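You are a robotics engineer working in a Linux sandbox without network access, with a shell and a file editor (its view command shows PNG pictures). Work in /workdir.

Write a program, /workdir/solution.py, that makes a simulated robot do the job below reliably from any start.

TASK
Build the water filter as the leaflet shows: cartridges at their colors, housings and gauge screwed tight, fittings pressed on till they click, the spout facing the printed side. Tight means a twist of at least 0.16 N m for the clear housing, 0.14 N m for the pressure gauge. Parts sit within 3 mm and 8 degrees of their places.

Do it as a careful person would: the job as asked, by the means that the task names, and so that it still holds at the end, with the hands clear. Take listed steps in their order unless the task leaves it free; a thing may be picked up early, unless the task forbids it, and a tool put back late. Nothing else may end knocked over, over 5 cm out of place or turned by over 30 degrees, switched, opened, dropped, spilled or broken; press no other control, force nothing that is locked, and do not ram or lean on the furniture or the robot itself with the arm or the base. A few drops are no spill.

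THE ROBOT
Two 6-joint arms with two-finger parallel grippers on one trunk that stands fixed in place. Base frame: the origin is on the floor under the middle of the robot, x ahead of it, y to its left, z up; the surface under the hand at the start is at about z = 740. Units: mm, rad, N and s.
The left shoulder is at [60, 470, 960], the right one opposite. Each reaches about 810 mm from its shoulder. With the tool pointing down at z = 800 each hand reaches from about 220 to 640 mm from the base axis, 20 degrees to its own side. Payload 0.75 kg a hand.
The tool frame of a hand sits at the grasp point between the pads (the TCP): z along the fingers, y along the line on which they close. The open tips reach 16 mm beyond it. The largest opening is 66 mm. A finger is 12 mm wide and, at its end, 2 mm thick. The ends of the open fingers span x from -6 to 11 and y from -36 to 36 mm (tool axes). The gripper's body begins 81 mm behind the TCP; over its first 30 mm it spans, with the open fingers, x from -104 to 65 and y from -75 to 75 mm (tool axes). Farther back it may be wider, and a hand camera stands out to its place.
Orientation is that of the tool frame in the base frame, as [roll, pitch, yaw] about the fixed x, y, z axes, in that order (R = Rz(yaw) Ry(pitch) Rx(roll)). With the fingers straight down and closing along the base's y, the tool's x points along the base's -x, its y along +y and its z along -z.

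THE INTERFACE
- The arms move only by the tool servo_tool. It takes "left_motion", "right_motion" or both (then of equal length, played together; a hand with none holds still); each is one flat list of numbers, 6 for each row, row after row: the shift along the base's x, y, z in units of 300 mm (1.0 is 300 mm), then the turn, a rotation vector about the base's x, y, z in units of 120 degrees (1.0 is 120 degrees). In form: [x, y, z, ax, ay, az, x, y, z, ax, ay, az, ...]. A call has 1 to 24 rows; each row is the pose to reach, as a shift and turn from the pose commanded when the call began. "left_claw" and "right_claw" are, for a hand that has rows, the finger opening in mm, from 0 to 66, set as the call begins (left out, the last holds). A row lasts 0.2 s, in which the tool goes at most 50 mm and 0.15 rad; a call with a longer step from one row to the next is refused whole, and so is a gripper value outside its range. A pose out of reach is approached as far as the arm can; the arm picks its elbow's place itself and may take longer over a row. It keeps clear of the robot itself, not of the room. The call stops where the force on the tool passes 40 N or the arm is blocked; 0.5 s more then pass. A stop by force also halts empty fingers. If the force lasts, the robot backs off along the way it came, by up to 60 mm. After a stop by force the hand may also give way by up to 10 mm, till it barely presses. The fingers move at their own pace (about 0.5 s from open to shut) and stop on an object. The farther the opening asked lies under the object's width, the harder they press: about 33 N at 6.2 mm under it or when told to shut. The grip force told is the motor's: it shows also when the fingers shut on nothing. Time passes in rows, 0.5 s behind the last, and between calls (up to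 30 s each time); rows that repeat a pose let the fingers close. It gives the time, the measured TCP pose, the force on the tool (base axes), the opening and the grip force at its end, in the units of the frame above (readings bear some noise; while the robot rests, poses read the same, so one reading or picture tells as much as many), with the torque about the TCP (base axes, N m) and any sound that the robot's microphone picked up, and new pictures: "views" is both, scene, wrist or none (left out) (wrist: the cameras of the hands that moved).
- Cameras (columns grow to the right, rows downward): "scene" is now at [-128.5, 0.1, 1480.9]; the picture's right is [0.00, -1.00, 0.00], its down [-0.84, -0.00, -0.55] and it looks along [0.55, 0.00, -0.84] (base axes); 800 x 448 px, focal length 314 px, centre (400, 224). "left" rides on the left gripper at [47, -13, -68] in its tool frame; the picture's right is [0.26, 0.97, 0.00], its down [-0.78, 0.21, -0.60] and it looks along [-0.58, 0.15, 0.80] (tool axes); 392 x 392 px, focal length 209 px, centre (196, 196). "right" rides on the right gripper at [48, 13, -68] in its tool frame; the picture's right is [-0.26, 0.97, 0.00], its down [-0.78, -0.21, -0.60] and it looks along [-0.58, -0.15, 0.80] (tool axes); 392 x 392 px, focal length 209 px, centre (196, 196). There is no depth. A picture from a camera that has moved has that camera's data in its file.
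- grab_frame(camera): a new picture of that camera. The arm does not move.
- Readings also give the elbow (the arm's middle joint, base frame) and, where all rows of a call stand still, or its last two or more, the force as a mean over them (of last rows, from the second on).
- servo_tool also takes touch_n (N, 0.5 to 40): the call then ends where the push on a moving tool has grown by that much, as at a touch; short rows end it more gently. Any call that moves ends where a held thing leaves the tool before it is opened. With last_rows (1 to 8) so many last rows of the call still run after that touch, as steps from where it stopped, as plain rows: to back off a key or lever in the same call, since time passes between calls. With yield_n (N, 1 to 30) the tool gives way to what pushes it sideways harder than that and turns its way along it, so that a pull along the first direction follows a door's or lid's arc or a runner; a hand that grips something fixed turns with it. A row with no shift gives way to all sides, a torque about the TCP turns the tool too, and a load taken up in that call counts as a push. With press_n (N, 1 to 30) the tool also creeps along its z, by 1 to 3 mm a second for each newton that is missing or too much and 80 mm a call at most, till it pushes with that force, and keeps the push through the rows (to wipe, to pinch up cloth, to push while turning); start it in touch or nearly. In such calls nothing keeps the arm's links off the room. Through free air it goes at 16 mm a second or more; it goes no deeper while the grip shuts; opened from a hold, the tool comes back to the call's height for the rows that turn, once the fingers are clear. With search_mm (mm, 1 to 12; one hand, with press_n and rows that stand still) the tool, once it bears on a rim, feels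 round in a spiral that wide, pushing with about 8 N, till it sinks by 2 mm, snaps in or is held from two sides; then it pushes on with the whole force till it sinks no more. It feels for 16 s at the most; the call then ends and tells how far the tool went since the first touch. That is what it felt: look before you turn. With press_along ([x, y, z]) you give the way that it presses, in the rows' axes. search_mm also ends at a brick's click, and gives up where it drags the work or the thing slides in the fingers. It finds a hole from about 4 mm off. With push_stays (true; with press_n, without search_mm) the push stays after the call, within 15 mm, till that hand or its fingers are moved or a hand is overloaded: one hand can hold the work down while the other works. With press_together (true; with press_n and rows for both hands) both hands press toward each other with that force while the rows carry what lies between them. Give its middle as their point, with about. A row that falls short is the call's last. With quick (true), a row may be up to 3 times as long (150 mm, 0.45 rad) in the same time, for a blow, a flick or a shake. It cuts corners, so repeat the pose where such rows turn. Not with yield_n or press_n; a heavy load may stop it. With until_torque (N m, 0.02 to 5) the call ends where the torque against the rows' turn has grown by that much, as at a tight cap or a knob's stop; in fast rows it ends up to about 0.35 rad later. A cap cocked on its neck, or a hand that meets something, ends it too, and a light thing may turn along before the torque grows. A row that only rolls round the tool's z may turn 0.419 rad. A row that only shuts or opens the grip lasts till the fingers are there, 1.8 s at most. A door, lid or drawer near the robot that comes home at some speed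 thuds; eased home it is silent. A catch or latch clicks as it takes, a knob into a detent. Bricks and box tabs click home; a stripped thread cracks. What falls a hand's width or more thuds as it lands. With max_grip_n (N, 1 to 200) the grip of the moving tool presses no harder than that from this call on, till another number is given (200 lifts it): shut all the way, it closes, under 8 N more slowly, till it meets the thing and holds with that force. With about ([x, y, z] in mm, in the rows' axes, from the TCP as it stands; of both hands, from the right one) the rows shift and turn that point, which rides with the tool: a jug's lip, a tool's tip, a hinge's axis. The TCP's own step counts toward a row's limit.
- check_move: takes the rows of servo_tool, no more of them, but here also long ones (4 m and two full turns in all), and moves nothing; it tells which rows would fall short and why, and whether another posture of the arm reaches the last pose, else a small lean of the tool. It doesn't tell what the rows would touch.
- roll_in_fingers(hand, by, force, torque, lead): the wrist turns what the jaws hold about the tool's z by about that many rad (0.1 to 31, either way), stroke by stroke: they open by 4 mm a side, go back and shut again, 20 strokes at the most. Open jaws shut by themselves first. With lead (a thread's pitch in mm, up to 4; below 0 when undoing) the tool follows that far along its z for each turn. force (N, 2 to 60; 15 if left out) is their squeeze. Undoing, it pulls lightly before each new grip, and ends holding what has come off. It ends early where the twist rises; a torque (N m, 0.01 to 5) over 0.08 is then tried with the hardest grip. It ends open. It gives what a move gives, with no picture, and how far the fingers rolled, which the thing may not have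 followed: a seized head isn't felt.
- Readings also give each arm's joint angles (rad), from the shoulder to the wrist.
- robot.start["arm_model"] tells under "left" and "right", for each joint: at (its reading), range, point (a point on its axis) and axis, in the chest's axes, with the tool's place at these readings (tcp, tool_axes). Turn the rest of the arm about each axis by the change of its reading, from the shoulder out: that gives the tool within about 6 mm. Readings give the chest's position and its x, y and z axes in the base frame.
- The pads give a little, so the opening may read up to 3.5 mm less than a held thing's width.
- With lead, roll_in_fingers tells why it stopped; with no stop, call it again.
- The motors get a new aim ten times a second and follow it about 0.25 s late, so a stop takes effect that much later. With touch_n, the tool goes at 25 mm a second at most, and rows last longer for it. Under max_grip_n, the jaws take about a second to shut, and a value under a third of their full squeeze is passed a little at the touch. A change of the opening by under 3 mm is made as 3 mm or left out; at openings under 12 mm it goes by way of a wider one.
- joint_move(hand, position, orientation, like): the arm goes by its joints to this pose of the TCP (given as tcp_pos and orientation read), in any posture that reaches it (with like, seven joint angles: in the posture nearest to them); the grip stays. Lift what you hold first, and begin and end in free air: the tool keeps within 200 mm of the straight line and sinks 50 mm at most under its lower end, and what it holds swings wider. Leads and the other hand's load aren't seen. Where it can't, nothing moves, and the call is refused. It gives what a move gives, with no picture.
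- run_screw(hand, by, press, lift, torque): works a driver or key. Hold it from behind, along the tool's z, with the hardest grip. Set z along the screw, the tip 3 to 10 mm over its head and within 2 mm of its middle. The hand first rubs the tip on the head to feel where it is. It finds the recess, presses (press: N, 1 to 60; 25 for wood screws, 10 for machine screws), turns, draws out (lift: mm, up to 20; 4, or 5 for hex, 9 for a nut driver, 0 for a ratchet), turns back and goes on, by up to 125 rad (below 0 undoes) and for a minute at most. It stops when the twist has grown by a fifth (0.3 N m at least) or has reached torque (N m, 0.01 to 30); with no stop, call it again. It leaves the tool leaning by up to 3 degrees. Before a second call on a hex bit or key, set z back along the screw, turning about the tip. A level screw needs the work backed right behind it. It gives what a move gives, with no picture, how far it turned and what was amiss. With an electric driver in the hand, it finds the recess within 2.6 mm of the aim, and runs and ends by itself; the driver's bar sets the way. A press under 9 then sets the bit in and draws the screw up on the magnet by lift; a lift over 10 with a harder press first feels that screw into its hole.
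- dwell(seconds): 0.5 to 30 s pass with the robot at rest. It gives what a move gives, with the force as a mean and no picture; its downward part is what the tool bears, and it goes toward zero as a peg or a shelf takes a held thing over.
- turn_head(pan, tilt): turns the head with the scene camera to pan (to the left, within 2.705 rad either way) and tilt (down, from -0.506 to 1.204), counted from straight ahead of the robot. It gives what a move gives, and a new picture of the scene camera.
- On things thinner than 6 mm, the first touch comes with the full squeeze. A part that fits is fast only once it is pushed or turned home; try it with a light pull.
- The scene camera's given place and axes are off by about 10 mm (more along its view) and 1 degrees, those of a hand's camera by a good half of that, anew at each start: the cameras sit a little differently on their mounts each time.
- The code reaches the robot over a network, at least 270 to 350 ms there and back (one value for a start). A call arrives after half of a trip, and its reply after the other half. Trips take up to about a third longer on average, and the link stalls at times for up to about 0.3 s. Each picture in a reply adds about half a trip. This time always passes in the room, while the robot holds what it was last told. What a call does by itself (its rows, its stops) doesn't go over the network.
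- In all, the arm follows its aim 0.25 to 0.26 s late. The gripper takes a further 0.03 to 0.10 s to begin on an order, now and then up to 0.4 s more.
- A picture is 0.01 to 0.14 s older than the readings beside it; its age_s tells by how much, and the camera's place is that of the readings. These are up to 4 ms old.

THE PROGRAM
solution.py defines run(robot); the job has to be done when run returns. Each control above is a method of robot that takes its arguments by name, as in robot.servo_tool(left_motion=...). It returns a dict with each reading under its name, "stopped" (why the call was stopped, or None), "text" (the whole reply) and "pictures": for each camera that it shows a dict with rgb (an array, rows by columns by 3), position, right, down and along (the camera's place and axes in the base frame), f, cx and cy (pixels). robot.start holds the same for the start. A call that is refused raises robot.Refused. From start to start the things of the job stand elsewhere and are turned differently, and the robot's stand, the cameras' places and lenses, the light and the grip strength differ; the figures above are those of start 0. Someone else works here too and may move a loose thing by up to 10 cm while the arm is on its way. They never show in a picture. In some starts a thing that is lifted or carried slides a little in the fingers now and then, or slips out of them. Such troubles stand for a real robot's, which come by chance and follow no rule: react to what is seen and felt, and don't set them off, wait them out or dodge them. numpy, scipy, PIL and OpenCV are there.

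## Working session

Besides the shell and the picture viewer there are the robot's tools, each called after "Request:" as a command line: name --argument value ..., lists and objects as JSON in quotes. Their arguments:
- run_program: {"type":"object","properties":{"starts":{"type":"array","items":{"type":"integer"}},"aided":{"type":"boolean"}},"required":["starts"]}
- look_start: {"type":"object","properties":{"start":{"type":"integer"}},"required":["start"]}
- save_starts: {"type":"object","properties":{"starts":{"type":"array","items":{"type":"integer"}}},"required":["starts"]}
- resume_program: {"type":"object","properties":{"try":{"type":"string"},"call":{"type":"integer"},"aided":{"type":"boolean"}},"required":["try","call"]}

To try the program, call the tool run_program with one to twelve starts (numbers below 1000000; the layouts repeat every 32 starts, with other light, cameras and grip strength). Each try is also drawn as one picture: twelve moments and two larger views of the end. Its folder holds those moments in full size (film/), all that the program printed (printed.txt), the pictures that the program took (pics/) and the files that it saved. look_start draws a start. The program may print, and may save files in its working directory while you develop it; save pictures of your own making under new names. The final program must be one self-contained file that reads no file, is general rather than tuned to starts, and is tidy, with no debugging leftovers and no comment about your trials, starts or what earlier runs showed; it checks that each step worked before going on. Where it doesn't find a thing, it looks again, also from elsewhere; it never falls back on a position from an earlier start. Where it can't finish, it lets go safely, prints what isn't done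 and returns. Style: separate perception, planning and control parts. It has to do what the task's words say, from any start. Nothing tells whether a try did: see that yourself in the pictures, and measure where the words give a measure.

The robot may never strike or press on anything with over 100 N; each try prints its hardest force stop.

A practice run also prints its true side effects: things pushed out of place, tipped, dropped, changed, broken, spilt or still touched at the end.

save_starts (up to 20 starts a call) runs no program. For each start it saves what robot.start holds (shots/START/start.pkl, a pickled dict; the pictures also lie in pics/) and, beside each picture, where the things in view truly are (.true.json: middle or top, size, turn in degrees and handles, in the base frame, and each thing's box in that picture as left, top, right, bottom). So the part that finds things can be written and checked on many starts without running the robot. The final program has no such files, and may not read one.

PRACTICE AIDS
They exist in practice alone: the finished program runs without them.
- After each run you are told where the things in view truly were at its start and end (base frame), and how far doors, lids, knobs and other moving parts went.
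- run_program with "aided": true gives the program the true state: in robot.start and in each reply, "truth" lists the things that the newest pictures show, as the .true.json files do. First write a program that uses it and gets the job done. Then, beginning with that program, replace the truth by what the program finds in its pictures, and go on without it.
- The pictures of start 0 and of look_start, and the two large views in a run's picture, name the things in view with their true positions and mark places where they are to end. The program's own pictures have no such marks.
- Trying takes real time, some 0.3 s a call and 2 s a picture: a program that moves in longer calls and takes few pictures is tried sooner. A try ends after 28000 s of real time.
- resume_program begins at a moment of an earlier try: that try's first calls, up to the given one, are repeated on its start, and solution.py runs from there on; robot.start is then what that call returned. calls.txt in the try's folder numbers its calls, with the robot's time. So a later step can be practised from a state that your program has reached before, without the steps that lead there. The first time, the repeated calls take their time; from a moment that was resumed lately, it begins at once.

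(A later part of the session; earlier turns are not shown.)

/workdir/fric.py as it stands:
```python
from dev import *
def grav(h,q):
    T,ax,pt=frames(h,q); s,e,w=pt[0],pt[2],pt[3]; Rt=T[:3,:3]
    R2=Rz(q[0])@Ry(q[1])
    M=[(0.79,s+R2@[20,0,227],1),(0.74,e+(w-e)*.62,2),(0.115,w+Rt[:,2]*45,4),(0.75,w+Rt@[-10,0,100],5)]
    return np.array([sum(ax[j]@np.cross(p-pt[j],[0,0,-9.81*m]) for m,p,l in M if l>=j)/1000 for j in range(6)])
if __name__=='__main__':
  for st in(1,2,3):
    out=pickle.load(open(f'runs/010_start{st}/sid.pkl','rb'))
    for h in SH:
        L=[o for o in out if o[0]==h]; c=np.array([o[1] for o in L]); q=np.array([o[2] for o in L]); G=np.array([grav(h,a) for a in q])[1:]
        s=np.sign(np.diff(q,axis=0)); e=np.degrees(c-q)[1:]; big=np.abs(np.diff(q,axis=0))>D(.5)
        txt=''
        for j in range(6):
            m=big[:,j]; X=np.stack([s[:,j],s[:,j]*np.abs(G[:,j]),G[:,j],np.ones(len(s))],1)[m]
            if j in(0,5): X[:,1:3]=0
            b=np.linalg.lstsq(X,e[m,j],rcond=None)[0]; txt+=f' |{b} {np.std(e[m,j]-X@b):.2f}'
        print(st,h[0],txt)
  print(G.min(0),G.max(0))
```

Request:
run_program --starts '[7,14,4,5,6,8,9,10,11,12]' --aided true

```text
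start 7: the program ran to its end; ended at 775 s after 384 calls; force stops 2, the hardest at 40 N; side effects: none; picture: runs/032_start7/film.png
truly, at the start (base frame, mm): filter base middle [405.0, 0.0, 775.0], turned -90.0 degrees; rubber seal middle [210.0, -20.0, 744.0], turned -129.0 degrees; white cartridge middle [536.0, 408.0, 785.0], turned -148.0 degrees; blue centering cap middle [279.0, 168.0, 748.0], turned -92.0 degrees; rubber seal middle [531.0, 56.0, 744.0], turned -39.0 degrees; black cartridge middle [395.0, 480.0, 785.0], turned 50.0 degrees; blue centering cap middle [249.0, 53.0, 748.0], turned -30.0 degrees; rubber seal middle [426.0, 308.0, 744.0], turned 46.0 degrees; orange cartridge middle [444.0, 224.0, 785.0], turned -64.0 degrees; blue centering cap middle [362.0, 215.0, 748.0], turned 117.0 degrees; inlet elbow middle [261.0, -419.0, 749.0], turned 130.0 degrees; red port cap middle [271.0, -88.0, 749.0], turned -156.0 degrees; green flow knob middle [237.0, -156.0, 751.0], turned -91.0 degrees; pressure gauge middle [379.0, -280.0, 756.0], turned 125.0 degrees; clear housing middle [477.0, -238.0, 768.0], turned 79.0 degrees; clear housing middle [603.0, -324.0, 768.0], turned -46.0 degrees
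truly, at the end (base frame, mm): filter base middle [365.0, -41.0, 775.0], turned -90.0 degrees; rubber seal middle [320.0, 602.0, 744.0], turned -69.0 degrees; white cartridge middle [536.0, 408.0, 785.0], turned -148.0 degrees; blue centering cap middle [279.0, 168.0, 748.0], turned -92.0 degrees; rubber seal middle [531.0, 56.0, 744.0], turned -39.0 degrees; black cartridge middle [395.0, 480.0, 785.0], turned 50.0 degrees; blue centering cap middle [249.0, 53.0, 748.0], turned -30.0 degrees; rubber seal middle [426.0, 308.0, 744.0], turned 46.0 degrees; orange cartridge middle [444.0, 224.0, 785.0], turned -64.0 degrees; blue centering cap middle [362.0, 215.0, 748.0], turned 117.0 degrees; inlet elbow middle [321.0, 91.0, 781.0], turned -90.0 degrees; red port cap middle [321.0, -41.0, 776.0], turned 85.0 degrees; green flow knob middle [322.0, -104.0, 778.0], turned 134.0 degrees; pressure gauge middle [379.0, -280.0, 756.0], turned 125.0 degrees; clear housing middle [242.0, 256.0, 805.0], turned -75.0 degrees; clear housing middle [603.0, -324.0, 768.0], turned -46.0 degrees
Mishap: stopped in row 3 (right hand): the force on the tool passed its limit at 40 N (the readings are from after the stop); the commanded pose is now the measured one
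Mishap: stopped in row 2 (right hand): the force on the tool passed its limit at 40 N (the readings are from after the stop); the commanded pose is now the measured one
CRASH

start 14: the program ran to its end; ended at 519 s after 227 calls; force stops 0; side effects: none; picture: runs/032_start14/film.png
truly, at the start (base frame, mm): filter base middle [318.0, -28.0, 775.0], turned -83.0 degrees; rubber seal middle [443.0, 195.0, 744.0], turned -82.0 degrees; white cartridge middle [368.0, 220.0, 785.0], turned 138.0 degrees; blue centering cap middle [262.0, 246.0, 748.0], turned 66.0 degrees; rubber seal middle [300.0, 332.0, 744.0], turned -113.0 degrees; black cartridge middle [489.0, 301.0, 785.0], turned -2.0 degrees; blue centering cap middle [624.0, 293.0, 748.0], turned 125.0 degrees; rubber seal middle [609.0, 380.0, 744.0], turned 165.0 degrees; orange cartridge middle [496.0, 144.0, 785.0], turned -179.0 degrees; blue centering cap middle [499.0, 410.0, 748.0], turned -9.0 degrees; inlet elbow middle [473.0, -370.0, 749.0], turned 90.0 degrees; red port cap middle [343.0, -220.0, 749.0], turned -88.0 degrees; green flow knob middle [267.0, -296.0, 751.0], turned -30.0 degrees; pressure gauge middle [388.0, -283.0, 756.0], turned -39.0 degrees; clear housing middle [498.0, -151.0, 768.0], turned 101.0 degrees; clear housing middle [489.0, -295.0, 805.0], turned -87.0 degrees
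truly, at the end (base frame, mm): filter base middle [338.0, -8.0, 775.0], turned -84.0 degrees; rubber seal middle [443.0, 195.0, 744.0], turned -82.0 degrees; white cartridge middle [368.0, 220.0, 785.0], turned 138.0 degrees; blue centering cap middle [262.0, 246.0, 748.0], turned 66.0 degrees; rubber seal middle [300.0, 332.0, 744.0], turned -113.0 degrees; black cartridge middle [489.0, 301.0, 785.0], turned -2.0 degrees; blue centering cap middle [624.0, 293.0, 748.0], turned 125.0 degrees; rubber seal middle [609.0, 380.0, 744.0], turned 165.0 degrees; orange cartridge middle [496.0, 144.0, 785.0], turned -179.0 degrees; blue centering cap middle [499.0, 410.0, 748.0], turned -9.0 degrees; inlet elbow middle [281.0, 120.0, 782.0], turned -84.0 degrees; red port cap middle [343.0, -220.0, 749.0], turned -88.0 degrees; green flow knob middle [267.0, -296.0, 751.0], turned -30.0 degrees; pressure gauge middle [388.0, -283.0, 756.0], turned -39.0 degrees; clear housing middle [498.0, -151.0, 768.0], turned 101.0 degrees; clear housing middle [489.0, -295.0, 805.0], turned -87.0 degrees
CRASH

start 4: the program ran to its end; ended at 1395 s after 610 calls; force stops 0; side effects: none; picture: runs/032_start4/film.png
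truly, at the start (base frame, mm): filter base middle [523.0, 120.0, 775.0], turned -92.0 degrees; rubber seal middle [657.0, 518.0, 744.0], turned 173.0 degrees; white cartridge middle [343.0, 369.0, 785.0], turned 178.0 degrees; blue centering cap middle [522.0, 448.0, 748.0], turned 21.0 degrees; rubber seal middle [437.0, 370.0, 744.0], turned 133.0 degrees; black cartridge middle [395.0, 479.0, 785.0], turned 2.0 degrees; blue centering cap middle [390.0, 236.0, 748.0], turned -153.0 degrees; rubber seal middle [313.0, 219.0, 744.0], turned 38.0 degrees; orange cartridge middle [542.0, 321.0, 785.0], turned 146.0 degrees; blue centering cap middle [359.0, 554.0, 748.0], turned -95.0 degrees; inlet elbow middle [354.0, 77.0, 749.0], turned -113.0 degrees; red port cap middle [587.0, -379.0, 749.0], turned -92.0 degrees; green flow knob middle [587.0, -269.0, 751.0], turned 177.0 degrees; pressure gauge middle [390.0, -101.0, 756.0], turned 74.0 degrees; clear housing middle [537.0, -83.0, 768.0], turned 175.0 degrees; clear housing middle [684.0, -195.0, 768.0], turned 58.0 degrees
truly, at the end (base frame, mm): filter base middle [506.0, 211.0, 775.0], turned -114.0 degrees; rubber seal middle [657.0, 518.0, 744.0], turned 173.0 degrees; white cartridge middle [343.0, 369.0, 785.0], turned 178.0 degrees; blue centering cap middle [522.0, 448.0, 748.0], turned 21.0 degrees; rubber seal middle [437.0, 370.0, 744.0], turned 133.0 degrees; black cartridge middle [395.0, 479.0, 785.0], turned 2.0 degrees; blue centering cap middle [390.0, 236.0, 748.0], turned -153.0 degrees; rubber seal middle [313.0, 219.0, 744.0], turned 38.0 degrees; orange cartridge middle [508.0, 595.0, 785.0], turned 177.0 degrees; blue centering cap middle [359.0, 554.0, 748.0], turned -95.0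 degrees; inlet elbow middle [521.0, 350.0, 781.0], turned -113.0 degrees; red port cap middle [466.0, 229.0, 776.0], turned 62.0 degrees; green flow knob middle [441.0, 173.0, 777.0], turned -143.0 degrees; pressure gauge middle [405.0, -174.0, 760.0], turned -7.0 degrees; clear housing middle [537.0, -83.0, 768.0], turned 175.0 degrees; clear housing middle [684.0, -195.0, 768.0], turned 58.0 degrees
Mishap: the pressure gauge is not where it was
Mishap: no pressure gauge is in sight
Mishap: no pressure gauge is in sight
Mishap: no pressure gauge is in sight
Mishap: no pressure gauge is in sight
Mishap: no pressure gauge is in sight
Mishap: no pressure gauge is in sight
Mishap: no pressure gauge is in sight
Mishap: no pressure gauge is in sight
Mishap: no pressure gauge is in sight
Not done, or not surely: pressure gauge, rubber seal of stage 1, rubber seal of stage 2, rubber seal of stage 3, white cartridge of stage 1, black cartridge of stage 2, orange cartridge of stage 3, blue cap of stage 1, blue cap of stage 2, blue cap of stage 3, clear housing of stage 1, clear housing of stage 2, clear housing of stage 3, spout

start 5: the program ran to its end; ended at 574 s after 271 calls; force stops 1, the hardest at 40 N; side effects: none; picture: runs/032_start5/film.png
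truly, at the start (base frame, mm): filter base middle [498.0, 158.0, 775.0], turned 88.0 degrees; rubber seal middle [306.0, 224.0, 744.0], turned -114.0 degrees; white cartridge middle [578.0, 425.0, 785.0], turned 167.0 degrees; blue centering cap middle [426.0, 389.0, 748.0], turned -157.0 degrees; rubber seal middle [341.0, 329.0, 744.0], turned 37.0 degrees; black cartridge middle [668.0, 489.0, 785.0], turned 129.0 degrees; blue centering cap middle [373.0, 159.0, 748.0], turned 98.0 degrees; rubber seal middle [336.0, 428.0, 744.0], turned 52.0 degrees; orange cartridge middle [661.0, 291.0, 785.0], turned 37.0 degrees; blue centering cap middle [382.0, 543.0, 748.0], turned 109.0 degrees; inlet elbow middle [292.0, 95.0, 749.0], turned 75.0 degrees; red port cap middle [371.0, 74.0, 749.0], turned 23.0 degrees; green flow knob middle [379.0, -3.0, 751.0], turned 65.0 degrees; pressure gauge middle [403.0, -75.0, 756.0], turned -178.0 degrees; clear housing middle [587.0, -69.0, 768.0], turned -158.0 degrees; clear housing middle [644.0, -173.0, 768.0], turned 175.0 degrees
truly, at the end (base frame, mm): filter base middle [478.0, 200.0, 775.0], turned 94.0 degrees; rubber seal middle [306.0, 224.0, 744.0], turned -114.0 degrees; blue centering cap middle [426.0, 389.0, 748.0], turned -157.0 degrees; rubber seal middle [341.0, 329.0, 744.0], turned 37.0 degrees; black cartridge middle [668.0, 489.0, 785.0], turned 129.0 degrees; blue centering cap middle [373.0, 159.0, 748.0], turned 98.0 degrees; rubber seal middle [336.0, 428.0, 744.0], turned 52.0 degrees; orange cartridge middle [661.0, 291.0, 785.0], turned 37.0 degrees; blue centering cap middle [382.0, 543.0, 748.0], turned 109.0 degrees; inlet elbow middle [532.0, 72.0, 782.0], turned 92.0 degrees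; red port cap middle [371.0, 74.0, 749.0], turned 23.0 degrees; green flow knob middle [379.0, -3.0, 751.0], turned 65.0 degrees; pressure gauge middle [403.0, -75.0, 756.0], turned -178.0 degrees; clear housing middle [587.0, -69.0, 768.0], turned -158.0 degrees; clear housing middle [644.0, -173.0, 768.0], turned 175.0 degrees; clear housing middle [629.0, -302.0, 768.0], turned -30.0 degrees
Mishap: stopped in row 2 (left hand): the force on the tool passed its limit at 40 N (the readings are from after the stop); the commanded pose is now the measured one
CRASH

start 6: the program ran to its end; ended at 728 s after 386 calls; force stops 0; side effects: none; picture: runs/032_start6/film.png
truly, at the start (base frame, mm): filter base middle [370.0, -18.0, 775.0], turned 120.0 degrees; rubber seal middle [370.0, 363.0, 744.0], turned -166.0 degrees; white cartridge middle [366.0, 208.0, 785.0], turned -15.0 degrees; blue centering cap middle [281.0, 256.0, 748.0], turned 158.0 degrees; rubber seal middle [347.0, 288.0, 744.0], turned -158.0 degrees; black cartridge middle [507.0, 336.0, 785.0], turned 95.0 degrees; blue centering cap middle [461.0, 193.0, 748.0], turned 64.0 degrees; rubber seal middle [470.0, 469.0, 744.0], turned 118.0 degrees; orange cartridge middle [585.0, 136.0, 785.0], turned 163.0 degrees; blue centering cap middle [629.0, 341.0, 748.0], turned -168.0 degrees; inlet elbow middle [262.0, -286.0, 749.0], turned 101.0 degrees; red port cap middle [360.0, -450.0, 749.0], turned 6.0 degrees; green flow knob middle [485.0, -419.0, 751.0], turned 44.0 degrees; pressure gauge middle [326.0, -313.0, 756.0], turned -70.0 degrees; clear housing middle [547.0, -230.0, 768.0], turned 0.0 degrees; clear housing middle [498.0, -310.0, 768.0], turned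 167.0 degrees
truly, at the end (base frame, mm): filter base middle [364.0, -10.0, 775.0], turned 49.0 degrees; rubber seal middle [370.0, 363.0, 744.0], turned -166.0 degrees; white cartridge middle [366.0, 208.0, 785.0], turned -15.0 degrees; blue centering cap middle [281.0, 256.0, 748.0], turned 158.0 degrees; rubber seal middle [347.0, 288.0, 744.0], turned -158.0 degrees; black cartridge middle [507.0, 336.0, 785.0], turned 95.0 degrees; blue centering cap middle [461.0, 193.0, 748.0], turned 64.0 degrees; rubber seal middle [470.0, 469.0, 744.0], turned 118.0 degrees; orange cartridge middle [585.0, 136.0, 785.0], turned 163.0 degrees; blue centering cap middle [629.0, 341.0, 748.0], turned -168.0 degrees; inlet elbow middle [311.0, -139.0, 781.0], turned 48.0 degrees; red port cap middle [398.0, -39.0, 776.0], turned 99.0 degrees; green flow knob middle [438.0, 8.0, 777.0], turned 78.0 degrees; pressure gauge middle [357.0, -86.0, 787.0], turned -50.0 degrees; clear housing middle [547.0, -230.0, 768.0], turned 0.0 degrees; clear housing middle [498.0, -310.0, 768.0], turned 167.0 degrees
CRASH

start 8: the program ran to its end; ended at 583 s after 258 calls; force stops 0; side effects: none; picture: runs/032_start8/film.png
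truly, at the start (base frame, mm): filter base middle [491.0, 57.0, 775.0], turned 69.0 degrees; rubber seal middle [566.0, 282.0, 744.0], turned 41.0 degrees; white cartridge middle [485.0, 462.0, 785.0], turned -145.0 degrees; blue centering cap middle [317.0, 204.0, 748.0], turned -58.0 degrees; rubber seal middle [355.0, 334.0, 744.0], turned 176.0 degrees; black cartridge middle [580.0, 454.0, 785.0], turned 36.0 degrees; blue centering cap middle [272.0, 131.0, 748.0], turned 2.0 degrees; rubber seal middle [353.0, 537.0, 744.0], turned -151.0 degrees; orange cartridge middle [536.0, 380.0, 785.0], turned -95.0 degrees; blue centering cap middle [450.0, 577.0, 748.0], turned 34.0 degrees; inlet elbow middle [323.0, -194.0, 749.0], turned -139.0 degrees; red port cap middle [456.0, -394.0, 749.0], turned -125.0 degrees; green flow knob middle [253.0, 49.0, 751.0], turned -13.0 degrees; pressure gauge middle [392.0, -188.0, 756.0], turned 56.0 degrees; clear housing middle [489.0, -167.0, 805.0], turned 11.0 degrees; clear housing middle [639.0, -219.0, 768.0], turned -177.0 degrees
truly, at the end (base frame, mm): filter base middle [369.0, 32.0, 775.0], turned 66.0 degrees; rubber seal middle [566.0, 282.0, 744.0], turned 41.0 degrees; white cartridge middle [485.0, 462.0, 785.0], turned -145.0 degrees; blue centering cap middle [317.0, 204.0, 748.0], turned -58.0 degrees; rubber seal middle [355.0, 334.0, 744.0], turned 176.0 degrees; black cartridge middle [580.0, 454.0, 785.0], turned 36.0 degrees; blue centering cap middle [272.0, 131.0, 748.0], turned 2.0 degrees; rubber seal middle [353.0, 537.0, 744.0], turned -151.0 degrees; orange cartridge middle [536.0, 380.0, 785.0], turned -95.0 degrees; blue centering cap middle [450.0, 577.0, 748.0], turned 34.0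 degrees; inlet elbow middle [354.0, -108.0, 781.0], turned 67.0 degrees; red port cap middle [409.0, 13.0, 777.0], turned 87.0 degrees; green flow knob middle [253.0, 49.0, 751.0], turned -13.0 degrees; pressure gauge middle [392.0, -188.0, 756.0], turned 56.0 degrees; clear housing middle [489.0, -167.0, 805.0], turned 11.0 degrees; clear housing middle [639.0, -219.0, 768.0], turned -177.0 degrees
Mishap: the inlet elbow is not where it was
Mishap: the red port cap is not where it was
CRASH

start 9: the program ran to its end; ended at 553 s after 231 calls; force stops 3, the hardest at 40 N; side effects: none; picture: runs/032_start9/film.png
truly, at the start (base frame, mm): filter base middle [502.0, -12.0, 775.0], turned -176.0 degrees; rubber seal middle [534.0, 296.0, 744.0], turned -33.0 degrees; white cartridge middle [458.0, 320.0, 785.0], turned -48.0 degrees; blue centering cap middle [651.0, 146.0, 748.0], turned -126.0 degrees; rubber seal middle [380.0, 410.0, 744.0], turned 7.0 degrees; black cartridge middle [676.0, 314.0, 785.0], turned -109.0 degrees; blue centering cap middle [753.0, 391.0, 748.0], turned 50.0 degrees; rubber seal middle [643.0, 402.0, 744.0], turned -138.0 degrees; orange cartridge middle [521.0, 171.0, 785.0], turned -18.0 degrees; blue centering cap middle [426.0, 153.0, 748.0], turned 59.0 degrees; inlet elbow middle [690.0, -185.0, 749.0], turned 83.0 degrees; red port cap middle [464.0, -318.0, 749.0], turned 10.0 degrees; green flow knob middle [429.0, -149.0, 751.0], turned 135.0 degrees; pressure gauge middle [408.0, -284.0, 756.0], turned -50.0 degrees; clear housing middle [556.0, -214.0, 768.0], turned 24.0 degrees; clear housing middle [574.0, -311.0, 768.0], turned 3.0 degrees
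truly, at the end (base frame, mm): filter base middle [397.0, 108.0, 775.0], turned 84.0 degrees; rubber seal middle [534.0, 296.0, 744.0], turned -33.0 degrees; white cartridge middle [458.0, 320.0, 785.0], turned -48.0 degrees; blue centering cap middle [651.0, 146.0, 748.0], turned -126.0 degrees; rubber seal middle [380.0, 410.0, 744.0], turned 7.0 degrees; black cartridge middle [676.0, 314.0, 785.0], turned -109.0 degrees; blue centering cap middle [753.0, 391.0, 748.0], turned 50.0 degrees; rubber seal middle [643.0, 402.0, 744.0], turned -138.0 degrees; orange cartridge middle [521.0, 171.0, 785.0], turned -18.0 degrees; blue centering cap middle [525.0, 596.0, 748.0], turned 89.0 degrees; inlet elbow middle [690.0, -185.0, 749.0], turned 83.0 degrees; red port cap middle [464.0, -318.0, 749.0], turned 10.0 degrees; green flow knob middle [429.0, -149.0, 751.0], turned 135.0 degrees; pressure gauge middle [408.0, -284.0, 756.0], turned -50.0 degrees; clear housing middle [556.0, -214.0, 768.0], turned 24.0 degrees; clear housing middle [574.0, -311.0, 768.0], turned 3.0 degrees
Mishap: stopped in row 3 (left hand): the force on the tool passed its limit at 40 N (the readings are from after the stop); the commanded pose is now the measured one
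Mishap: stopped in row 3 (left hand): the force on the tool passed its limit at 40 N (the readings are from after the stop); the commanded pose is now the measured one
Mishap: stopped in row 3 (left hand): the force on the tool passed its limit at 40 N (the readings are from after the stop); the commanded pose is now the measured one
Mishap: no hand can take the inlet elbow
Mishap: no hand can take the inlet elbow
Mishap: no hand can take the inlet elbow
Mishap: no hand can take the inlet elbow
Mishap: no hand can take the inlet elbow
Mishap: no hand can take the inlet elbow
Mishap: no hand can take the inlet elbow
Mishap: no hand can take the inlet elbow
Mishap: no hand can take the inlet elbow
Mishap: no hand can take the inlet elbow
Not done, or not surely: inlet elbow, red port cap, green flow knob, pressure gauge, rubber seal of stage 1, rubber seal of stage 2, rubber seal of stage 3, white cartridge of stage 1, black cartridge of stage 2, orange cartridge of stage 3, blue cap of stage 1, blue cap of stage 2, blue cap of stage 3, clear housing of stage 1, clear housing of stage 2, clear housing of stage 3, spout

start 10: the program ran to its end; ended at 762 s after 398 calls; force stops 0; side effects: none; picture: runs/032_start10/film.png
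truly, at the start (base frame, mm): filter base middle [443.0, -2.0, 775.0], turned 106.0 degrees; rubber seal middle [296.0, 280.0, 744.0], turned -107.0 degrees; white cartridge middle [646.0, 243.0, 785.0], turned 107.0 degrees; blue centering cap middle [607.0, -30.0, 748.0], turned -11.0 degrees; rubber seal middle [654.0, 364.0, 744.0], turned -139.0 degrees; black cartridge middle [664.0, 430.0, 785.0], turned 59.0 degrees; blue centering cap middle [581.0, 448.0, 748.0], turned -35.0 degrees; rubber seal middle [359.0, 321.0, 744.0], turned 76.0 degrees; orange cartridge middle [451.0, 286.0, 785.0], turned -110.0 degrees; blue centering cap middle [356.0, 484.0, 748.0], turned -131.0 degrees; inlet elbow middle [482.0, -232.0, 749.0], turned -84.0 degrees; red port cap middle [723.0, -426.0, 749.0], turned 151.0 degrees; green flow knob middle [363.0, -365.0, 751.0], turned 16.0 degrees; pressure gauge middle [375.0, -268.0, 756.0], turned -169.0 degrees; clear housing middle [598.0, -143.0, 805.0], turned -81.0 degrees; clear housing middle [574.0, -338.0, 768.0], turned -49.0 degrees
truly, at the end (base frame, mm): filter base middle [364.0, 45.0, 775.0], turned 81.0 degrees; rubber seal middle [296.0, 280.0, 744.0], turned -107.0 degrees; white cartridge middle [646.0, 243.0, 785.0], turned 107.0 degrees; blue centering cap middle [607.0, -30.0, 748.0], turned -11.0 degrees; rubber seal middle [654.0, 364.0, 744.0], turned -139.0 degrees; black cartridge middle [664.0, 430.0, 785.0], turned 59.0 degrees; blue centering cap middle [581.0, 448.0, 748.0], turned -35.0 degrees; rubber seal middle [359.0, 321.0, 744.0], turned 76.0 degrees; orange cartridge middle [451.0, 286.0, 785.0], turned -110.0 degrees; blue centering cap middle [356.0, 484.0, 748.0],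 turned -131.0 degrees; inlet elbow middle [387.0, -93.0, 781.0], turned 80.0 degrees; red port cap middle [407.0, 38.0, 776.0], turned -127.0 degrees; green flow knob middle [416.0, 99.0, 777.0], turned -140.0 degrees; pressure gauge middle [398.0, -23.0, 787.0], turned -147.0 degrees; clear housing middle [598.0, -143.0, 805.0], turned -81.0 degrees; clear housing middle [574.0, -338.0, 768.0], turned -49.0 degrees
CRASH

start 11: the program ran to its end; ended at 843 s after 427 calls; force stops 0; side effects: none; picture: runs/032_start11/film.png
truly, at the start (base frame, mm): filter base middle [437.0, 0.0, 775.0], turned -87.0 degrees; rubber seal middle [489.0, 236.0, 744.0], turned -36.0 degrees; white cartridge middle [511.0, 328.0, 785.0], turned -73.0 degrees; blue centering cap middle [294.0, 43.0, 748.0], turned -155.0 degrees; rubber seal middle [360.0, 383.0, 744.0], turned 121.0 degrees; black cartridge middle [643.0, 368.0, 785.0], turned -64.0 degrees; blue centering cap middle [329.0, 311.0, 748.0], turned 173.0 degrees; rubber seal middle [610.0, 206.0, 744.0], turned 156.0 degrees; orange cartridge middle [380.0, 224.0, 785.0], turned 110.0 degrees; blue centering cap middle [437.0, 407.0, 748.0], turned 148.0 degrees; inlet elbow middle [462.0, -448.0, 749.0], turned 168.0 degrees; red port cap middle [315.0, -232.0, 749.0], turned -159.0 degrees; green flow knob middle [298.0, -66.0, 751.0], turned 132.0 degrees; pressure gauge middle [382.0, -241.0, 756.0], turned 165.0 degrees; clear housing middle [559.0, -135.0, 768.0], turned 140.0 degrees; clear housing middle [502.0, -348.0, 768.0], turned 41.0 degrees
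truly, at the end (base frame, mm): filter base middle [380.0, 191.0, 775.0], turned -68.0 degrees; rubber seal middle [489.0, 236.0, 744.0], turned -36.0 degrees; white cartridge middle [511.0, 328.0, 785.0], turned -73.0 degrees; blue centering cap middle [294.0, 43.0, 748.0], turned -155.0 degrees; rubber seal middle [360.0, 383.0, 744.0], turned 121.0 degrees; black cartridge middle [643.0, 368.0, 785.0], turned -64.0 degrees; rubber seal middle [610.0, 206.0, 744.0], turned 156.0 degrees; orange cartridge middle [362.0, 587.0, 785.0], turned 174.0 degrees; blue centering cap middle [437.0, 407.0, 748.0], turned 148.0 degrees; inlet elbow middle [289.0, 297.0, 781.0], turned -68.0 degrees; red port cap middle [339.0, 174.0, 776.0], turned -144.0 degrees; green flow knob middle [362.0, 117.0, 777.0], turned 136.0 degrees; pressure gauge middle [316.0, 232.0, 787.0], turned -113.0 degrees; clear housing middle [560.0, -135.0, 769.0], turned 140.0 degrees; clear housing middle [502.0, -348.0, 768.0], turned 41.0 degrees; clear housing middle [682.0, -374.0, 768.0], turned 72.0 degrees
CRASH

start 12: the program ran to its end; ended at 955 s after 536 calls; force stops 0; side effects: none; picture: runs/032_start12/film.png
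truly, at the start (base frame, mm): filter base middle [455.0, 50.0, 775.0], turned -90.0 degrees; rubber seal middle [347.0, -11.0, 744.0], turned 79.0 degrees; white cartridge middle [445.0, 393.0, 785.0], turned 5.0 degrees; blue centering cap middle [596.0, 29.0, 748.0], turned 140.0 degrees; rubber seal middle [258.0, 240.0, 744.0], turned 80.0 degrees; black cartridge middle [632.0, 392.0, 785.0], turned 63.0 degrees; blue centering cap middle [409.0, 481.0, 748.0], turned -38.0 degrees; rubber seal middle [387.0, 366.0, 744.0], turned 141.0 degrees; orange cartridge middle [458.0, 285.0, 785.0], turned -87.0 degrees; blue centering cap middle [285.0, 151.0, 748.0], turned 33.0 degrees; inlet elbow middle [241.0, -100.0, 749.0], turned 78.0 degrees; red port cap middle [260.0, -272.0, 749.0], turned -22.0 degrees; green flow knob middle [661.0, -337.0, 751.0], turned 57.0 degrees; pressure gauge middle [309.0, -212.0, 756.0], turned 94.0 degrees; clear housing middle [527.0, -164.0, 768.0], turned 161.0 degrees; clear housing middle [456.0, -283.0, 768.0], turned -23.0 degrees
truly, at the end (base frame, mm): filter base middle [417.0, 181.0, 775.0], turned -70.0 degrees; rubber seal middle [347.0, -11.0, 744.0], turned 79.0 degrees; white cartridge middle [445.0, 393.0, 785.0], turned 5.0 degrees; blue centering cap middle [324.0, 597.0, 748.0], turned 80.0 degrees; rubber seal middle [258.0, 240.0, 744.0], turned 80.0 degrees; black cartridge middle [632.0, 392.0, 785.0], turned 63.0 degrees; blue centering cap middle [409.0, 481.0, 748.0], turned -38.0 degrees; rubber seal middle [387.0, 366.0, 744.0], turned 141.0 degrees; orange cartridge middle [596.0, 596.0, 785.0], turned -41.0 degrees; blue centering cap middle [285.0, 151.0, 748.0], turned 33.0 degrees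; inlet elbow middle [330.0, 291.0, 781.0], turned -68.0 degrees; red port cap middle [376.0, 166.0, 776.0], turned -77.0 degrees; green flow knob middle [397.0, 108.0, 777.0], turned 131.0 degrees; pressure gauge middle [355.0, 224.0, 787.0], turned 70.0 degrees; clear housing middle [527.0, -164.0, 768.0], turned 161.0 degrees; clear housing middle [456.0, -283.0, 768.0], turned -23.0 degrees
Mishap: the green flow knob is not where it was
CRASH
```

```bash
cd /workdir; for s in 7 14 5 6 8 10 11 12; do echo "== $s"; grep -A30 Traceback runs/032_start$s/t.txt | tail -7 | cut -c1-200; done
```

```text
== 7
    if before: before(*a, **k)
               ~~~~~~^^^^^^^^^
  File "solution.py", line 2385, in _snap
    say('STEP', p, 'part' if p.part else '', 'seen' * p.seen, 'fixed' * p.fixed, _at())
                                             ~~~~~~~^~~~~~~~
TypeError: can't multiply sequence by non-int of type 'numpy.bool'

== 14
    if before: before(*a, **k)
               ~~~~~~^^^^^^^^^
  File "solution.py", line 2385, in _snap
    say('STEP', p, 'part' if p.part else '', 'seen' * p.seen, 'fixed' * p.fixed, _at())
                                             ~~~~~~~^~~~~~~~
TypeError: can't multiply sequence by non-int of type 'numpy.bool'

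== 5
    if before: before(*a, **k)
               ~~~~~~^^^^^^^^^
  File "solution.py", line 2385, in _snap
    say('STEP', p, 'part' if p.part else '', 'seen' * p.seen, 'fixed' * p.fixed, _at())
                                             ~~~~~~~^~~~~~~~
TypeError: can't multiply sequence by non-int of type 'numpy.bool'

== 6
    if before: before(*a, **k)
               ~~~~~~^^^^^^^^^
  File "solution.py", line 2385, in _snap
    say('STEP', p, 'part' if p.part else '', 'seen' * p.seen, 'fixed' * p.fixed, _at())
                                             ~~~~~~~^~~~~~~~
TypeError: can't multiply sequence by non-int of type 'numpy.bool'

== 8
    if before: before(*a, **k)
               ~~~~~~^^^^^^^^^
  File "solution.py", line 2385, in _snap
    say('STEP', p, 'part' if p.part else '', 'seen' * p.seen, 'fixed' * p.fixed, _at())
                                             ~~~~~~~^~~~~~~~
TypeError: can't multiply sequence by non-int of type 'numpy.bool'

== 10
    if before: before(*a, **k)
               ~~~~~~^^^^^^^^^
  File "solution.py", line 2385, in _snap
    say('STEP', p, 'part' if p.part else '', 'seen' * p.seen, 'fixed' * p.fixed, _at())
                                             ~~~~~~~^~~~~~~~
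TypeError: can't multiply sequence by non-int of type 'numpy.bool'

== 11
    if before: before(*a, **k)
               ~~~~~~^^^^^^^^^
  File "solution.py", line 2385, in _snap
    say('STEP', p, 'part' if p.part else '', 'seen' * p.seen, 'fixed' * p.fixed, _at())
                                             ~~~~~~~^~~~~~~~
TypeError: can't multiply sequence by non-int of type 'numpy.bool'

== 12
    if before: before(*a, **k)
               ~~~~~~^^^^^^^^^
  File "solution.py", line 2385, in _snap
    say('STEP', p, 'part' if p.part else '', 'seen' * p.seen, 'fixed' * p.fixed, _at())
                                             ~~~~~~~^~~~~~~~
TypeError: can't multiply sequence by non-int of type 'numpy.bool'
```

```bash
cd /workdir; sed -i "s/'seen' \* p.seen, 'fixed' \* p.fixed/'seen' * int(p.seen), 'fixed' * int(p.fixed)/" dbg.txt; for s in 7 5; do echo "== $s"; grep -n -B7 -A6 "STOP" runs/032_start$s/t.txt | cut -c1-190; done
```

```text
== 7
28-    held p25 clear housing FAIL 
29-    glide left 0.7 [ 0.4 -0.  -0.7  0.   0.1 -0.1] F 2.3 [93 p25 336s]
30-    base p26 share 0.98 n194 moved [-0.  0. -0.] est-true [ 2.6 -2.7] -0.3
31-  drag right [407.6  -2.7] [367.6 -42.7] turn 0 lean 10 [100 p26 353s]
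32-    base p27 share 0.96 n357 moved [-0. -0.  0.] est-true [ 2.5 -2.6] -0.3
33-    glide left -0.1 [-1.2 -0.2  0.1 -0.2  0.2 -0.1] F -1.0 [109 p27 368s]
34-    gripped w 47.2 err [ 0.3 -0.   0.8  0.2 -0.2  0.1] q [51. 56. 52.  0. 62.  7.] [113 p27 372s]
35:      STOP stopped in row 3 (right hand): the force on the tool passed its limit at 40 N (the reading
36-!! Mishap: stopped in row 3 (right hand): the force on the tool passed its limit at 40 N (the readings are from after the stop); the commanded pose is now the measured one [117 p27 379s]
37-    base p28 share 0.98 n195 moved [-0.2 -0.5 -0.1] est-true [ 2.2 -2.7] -0.6
38-    refine p29 rubber seal r25 ok share 0.70 n52 [211.7 -21.1] rest 0 est-true [-0.8  1.5  0.5] tilt 0/0
39-  pick rubber seal left cost 5.0 grasp 10 w 30 lean 30>30 to [325. 600.] rest 0 [127 p29 416s]
40-    refine p30 rubber seal r5 ok share 0.81 n62 [211.5 -21.4] rest 0 est-true [-1.   1.3  0.5] tilt 0/0
41-    glide left -1.2 [ 1.4 -0.5  1.2 -0.2 -0.3 -0.1] F 2.7 [136 p30 426s]
--
71-    base p43 share 0.96 n193 moved [ 0.2 -0.1  0. ] est-true [ 0.6 -1.5] -0.5
72-    held p43 inlet elbow share 0.89 n90 [-0.6  0.1  0.3  0.3  3.7 -0.5] est-true [ 0.7 -8.9 -1.2] tilt 1/3
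73-    enter left -0.2 [-0.5  0.9  4.2 -0.  -0.2 -0.1] F -0.9 q [ 61.  50.  63.  13.  50. 147.] [265 p43 673s]
74-    glide left 0.2 [ 0.1  0.7 -0.2  0.4 -0.1  0.1] F -0.3 [268 p43 676s]
75-    base p44 share 0.98 n189 moved [-0.1  0.1  0. ] est-true [ 0.7 -1.4] -0.5
76-    held p44 inlet elbow share 0.83 n85 [-0.  -0.   0.2  0.1  0.  -0. ] est-true [ 0.9 -9.1 -0.9] tilt 2/0
77-      heard snap
78:      STOP stopped in row 2 (right hand): the force on the tool passed its limit at 40 N (the reading
79-!! Mishap: stopped in row 2 (right hand): the force on the tool passed its limit at 40 N (the readings are from after the stop); the commanded pose is now the measured one [278 p44 693s]
80-STEP inlet elbow part   [284 p44 703s]
81-    base p45 share 0.99 n457 moved [ 0.7 -0.2  0.1] est-true [ 1.5 -2.1] -0.4
82-    measure p45 inlet elbow ok share 0.82 n37 [ 0.2  0.1  0.3  0.1 -0.5  0.8] est-true [ 0.7 -8.6  0.1] tilt 0/0
83-    sits True [287 p45 708s]
84-STEP red port cap    [287 p45 708s]
== 5
70-    enter left 3.7 [-1.5  1.4  0.3  0.3  0.1  0.1] F 9.4 q [ -35.   56.   49.  -14.   65. -125.] [232 p41 639s]
71-    base p42 share 0.97 n228 moved [-0.1  0.2  0.1] est-true [-2.3 -2.4] 0.3
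72-    held p42 inlet elbow share 0.94 n104 [ 0.1 -0.   0.2 -0.1 -0.1  0.2] est-true [-1.4  8.5 -0.9] tilt 4/0
73-    enter left -0.6 [ 0.5 -1.4  4.6 -0.2 -0.4 -0.1] F -0.3 q [ -35.   56.   50.  -14.   65. -126.] [251 p42 668s]
74-    glide left -0.2 [-0.3 -0.8  0.2 -0.2 -0.2  0.3] F 3.1 [253 p42 671s]
75-    base p43 share 0.90 n208 moved [-0.  -0.3 -0.1] est-true [-2.  -2.4] 0.1
76-    held p43 inlet elbow share 0.82 n94 [ 0.  -0.   0.1 -0.1 -0.   0.2] est-true [-1.8  8.3 -1.3] tilt 4/0
77:      STOP stopped in row 2 (left hand): the force on the tool passed its limit at 40 N (the readings
78-!! Mishap: stopped in row 2 (left hand): the force on the tool passed its limit at 40 N (the readings are from after the stop); the commanded pose is now the measured one [262 p43 688s]
79-STEP inlet elbow part   [268 p43 696s]
80-    base p44 share 0.98 n251 moved [ 0.1 -0.2 -0. ] est-true [-1.8 -2.3] 0.1
81-    measure p44 inlet elbow ok share 0.98 n47 [ 0.1 -0.1  0.3 -0.6 -0.4 -3.8] est-true [-1.2  7.5  0.2] tilt 0/1
82-    sits True [271 p44 700s]
83-Traceback (most recent call last):
```

```bash
cd /workdir; grep -v "^    refine\|discover" runs/032_start9/t.txt | cut -c1-190 | head -70
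```

```text
    base p1 share 1.00 n174 moved [ 3.2 -1.   0. ] est-true [-5.  16.2] -0.2
  calibrated {'left': 6, 'right': 6} [34 p13 167s]
    base p22 share 1.00 n174 moved [ 0.1 -0.1 -0. ] est-true [-2.6  3.7] -0.4
  pick blue cap left cost 2.5 grasp 7 w 22 lean 0>0 to [520. 600.] rest 0 [63 p23 329s]
    glide left -0.7 [-0.3 -0.1  0.7  0.  -0.  -0.2] F -0.8 [69 p24 336s]
    gripped w 20.4 err [ 0.8 -0.8  1.2 -0.2 -0.3 -0. ] q [-41.  42.  84.   0.  54. -22.] [70 p24 338s]
    held p25 blue cap share 0.89 n101 [-1.  -0.1  0.9 -0.   0.  -0.1] est-true [-1.5  0.2  1.5] tilt 0/0
    glide left 3.7 [-1.6 -0.4 -3.7 -0.1  0.  -0.2] F 5.5 [81 p25 357s]
    base p26 share 1.00 n174 moved [ 0.  -0.1 -0. ] est-true [-2.7  3.7] -0.4
  drag left [499.3  -8.3] [388.9 120.7] turn -100 lean 30 [87 p26 371s]
    base p27 share 0.90 n428 moved [ 0.4 -0.5 -0.1] est-true [-3.1  4.2] -0.4
    glide left -0.2 [ 0.5 -0.1  0.2 -0.1 -0.3 -0. ] F -1.0 [95 p27 385s]
    gripped w 47.2 err [ 0.3 -0.3  0.7 -0.1 -0.2  0.1] q [-50.  60.  49.   7.  42.  -9.] [96 p27 387s]
      STOP stopped in row 3 (left hand): the force on the tool passed its limit at 40 N (the readings
!! Mishap: stopped in row 3 (left hand): the force on the tool passed its limit at 40 N (the readings are from after the stop); the commanded pose is now the measured one [100 p27 394s]
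    base p28 share 0.99 n174 moved [0.3 0.7 2.4] est-true [-2.7  4.1] -0.4
  drag left [495.3  -2.9] [403.7 125. ] turn -100 lean 30 [107 p28 414s]
    base p29 share 0.93 n443 moved [ 0.1 -0.1 -0.1] est-true [-2.9  4.2] -0.5
    glide left -0.1 [ 0.3 -1.9  0.1 -0.3 -0.1  0.1] F 0.6 [115 p29 429s]
    gripped w 47.2 err [-0.3  0.5 -0.7 -0.1 -0.2  0. ] q [-50.  58.  52.   5.  40.  -6.] [118 p29 432s]
      STOP stopped in row 3 (left hand): the force on the tool passed its limit at 40 N (the readings
!! Mishap: stopped in row 3 (left hand): the force on the tool passed its limit at 40 N (the readings are from after the stop); the commanded pose is now the measured one [122 p29 439s]
    base p30 share 1.00 n177 moved [0.4 0.3 2.3] est-true [-3.   3.6] 0.2
  drag left [492.    2.6] [379.6 114.2] turn -90 lean 30 [129 p30 454s]
    base p31 share 0.88 n357 moved [ 0.1 -0.4 -0.1] est-true [-3.1  4. ] 0.1
    glide left -0.5 [-0.4  0.5  0.5 -0.3 -0.1 -0.1] F 1.3 [134 p31 467s]
    gripped w 47.4 err [-0.7  0.5  0.5 -0.2 -0.1  0. ] q [-47.  57.  55. -10.  39.  24.] [135 p31 469s]
      STOP stopped in row 3 (left hand): the force on the tool passed its limit at 40 N (the readings
!! Mishap: stopped in row 3 (left hand): the force on the tool passed its limit at 40 N (the readings are from after the stop); the commanded pose is now the measured one [139 p31 475s]
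    base p32 share 0.98 n176 moved [0.5 0.9 2.9] est-true [-2.9  4.1] -0.4
  drag left [488.1   8.1] [374.9  99. ] turn -90 lean 30 [146 p32 490s]
    base p33 share 0.88 n365 moved [-0.  -0.5 -0. ] est-true [-2.9  4.6] -0.4
    glide left 0.4 [-1.2  0.7 -0.4 -0.1  0.   0. ] F -0.4 [154 p33 505s]
    gripped w 47.6 err [-0.3  0.5 -1.9  0.1 -0.1 -0.1] q [-47.  55.  59. -13.  38.  28.] [158 p33 510s]
    dragged [-4.2 -2.3  0.   0.   0.   0.2] [181 p33 553s]
    base p34 FAIL share 0.23 n46 moved [0. 0. 0.] est-true [  8.1 -16.3] -47.2
    base p34 share 0.99 n191 moved [ 0.7  1.  -0.1] est-true [-2.5  3.3] -0.6
  drag left [366.5 114.3] [394.4 112. ] turn -50 lean 10 [185 p34 569s]
    base p35 share 0.99 n443 moved [0.4 0.5 0.1] est-true [-3.1  3.2] -0.6
    glide left 0.2 [ 0.3  0.9 -0.2 -0.2 -0.1  0. ] F 1.4 [191 p35 581s]
    gripped w 47.6 err [ 0.1  0.1  1.3 -0.1 -0.   0. ] q [-52.  33.  97.  -2.  39.  14.] [194 p35 584s]
    dragged [-0.9  0.2  0.   0.   0.  -0.4] [217 p35 619s]
    base p36 share 0.99 n195 moved [ 0.2 -0.4  0. ] est-true [-2.5  3.2] 0.1
STEP inlet elbow    [221 p36 629s]
    base p37 share 0.99 n195 moved [-0. -0.  0.] est-true [-2.5  3.2] 0.1
!! Mishap: no hand can take the inlet elbow [222 p37 634s]
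STEP inlet elbow    [222 p37 634s]
    base p38 share 0.99 n195 moved [-0. -0.  0.] est-true [-2.5  3.2] 0.1
!! Mishap: no hand can take the inlet elbow [223 p38 637s]
STEP inlet elbow    [223 p38 637s]
    base p39 share 0.99 n195 moved [-0. -0. -0.] est-true [-2.4  3.2] 0.1
!! Mishap: no hand can take the inlet elbow [224 p39 642s]
STEP inlet elbow    [224 p39 642s]
    base p40 share 0.99 n195 moved [ 0. -0.  0.] est-true [-2.4  3.2] 0.1
!! Mishap: no hand can take the inlet elbow [225 p40 646s]
STEP inlet elbow    [225 p40 646s]
    base p41 share 0.99 n195 moved [-0. -0. -0.] est-true [-2.4  3.2] 0.1
!! Mishap: no hand can take the inlet elbow [226 p41 649s]
STEP inlet elbow    [226 p41 649s]
    base p42 share 0.99 n195 moved [ 0. -0. -0.] est-true [-2.4  3.2] 0.1
!! Mishap: no hand can take the inlet elbow [227 p42 653s]
STEP inlet elbow    [227 p42 653s]
    base p43 share 0.99 n195 moved [ 0. -0.  0.] est-true [-2.4  3.2] 0.1
!! Mishap: no hand can take the inlet elbow [228 p43 657s]
STEP inlet elbow    [228 p43 657s]
    base p44 share 0.99 n195 moved [-0.  0.  0.] est-true [-2.4  3.2] 0.1
!! Mishap: no hand can take the inlet elbow [229 p44 662s]
STEP inlet elbow    [229 p44 662s]
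    base p45 share 0.99 n195 moved [-0. -0. -0.] est-true [-2.4  3.2] 0.1
!! Mishap: no hand can take the inlet elbow [230 p45 666s]
```

```bash
cd /workdir; ls runs/032_start9 | grep -v "^p[0-9]\|^s[0-9]"; sed -n 94,101p runs/032_start9/calls.txt | cut -c1-400; sed -n 1,40p fric2.py
```

```text
calls.txt
film
film.png
pics
printed.txt
solution.py
t.txt
94 272.1 s servo_tool
95 273.2 s servo_tool
96 275.1 s servo_tool
97 276.5 s servo_tool
98 278.0 s servo_tool
99 279.5 s servo_tool
100 280.6 s joint_move
101 281.6 s servo_tool
from fric import *
def J6(h,q,L):
    T,ax,pt=frames(h,q); return np.vstack([np.cross(ax,T[:3,3]-T[:3,2]*L-pt).T/1000,ax.T])
for Lb in(200,0):
  for st in(1,2,3):
    out=pickle.load(open(f'runs/010_start{st}/sid.pkl','rb'))
    for h in ['right']:
        L=[o for o in out if o[0]==h]; c=np.array([o[1] for o in L]); q=np.array([o[2] for o in L]); G=np.array([grav(h,a) for a in q])
        e=np.degrees(c-q); txt=''
        if Lb: tau=np.array([J6(h,o[2],Lb).T@np.r_[o[3],o[4]] for o in L]); Y=tau; X0=lambda j:np.stack([e[:,j],G[:,j],np.ones(len(e))],1)
        if Lb:
          for j in range(6):
            X=X0(j); b=np.linalg.lstsq(X,tau[:,j],rcond=None)[0]; txt+=f' |{b} {np.std(tau[:,j]-X@b):.2f}/{np.std(tau[:,j]):.2f}'
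        else:
            # F as linear function of J^-T (k e + g G)
            Ji=np.array([np.linalg.inv(J6(h,a,0).T) for a in q]); F=np.array([o[3] for o in L])
            X=np.concatenate([Ji[:,:3]*e[:,None],(Ji[:,:3]*G[:,None])[...,1:5]],2).reshape(-1,10); b=np.linalg.lstsq(X,F.ravel(),rcond=None)[0]; txt=f'{b} {np.std(F.ravel()-X@b):.2f}/{F.std():.2f}'
        print(st,h[0],txt)
```

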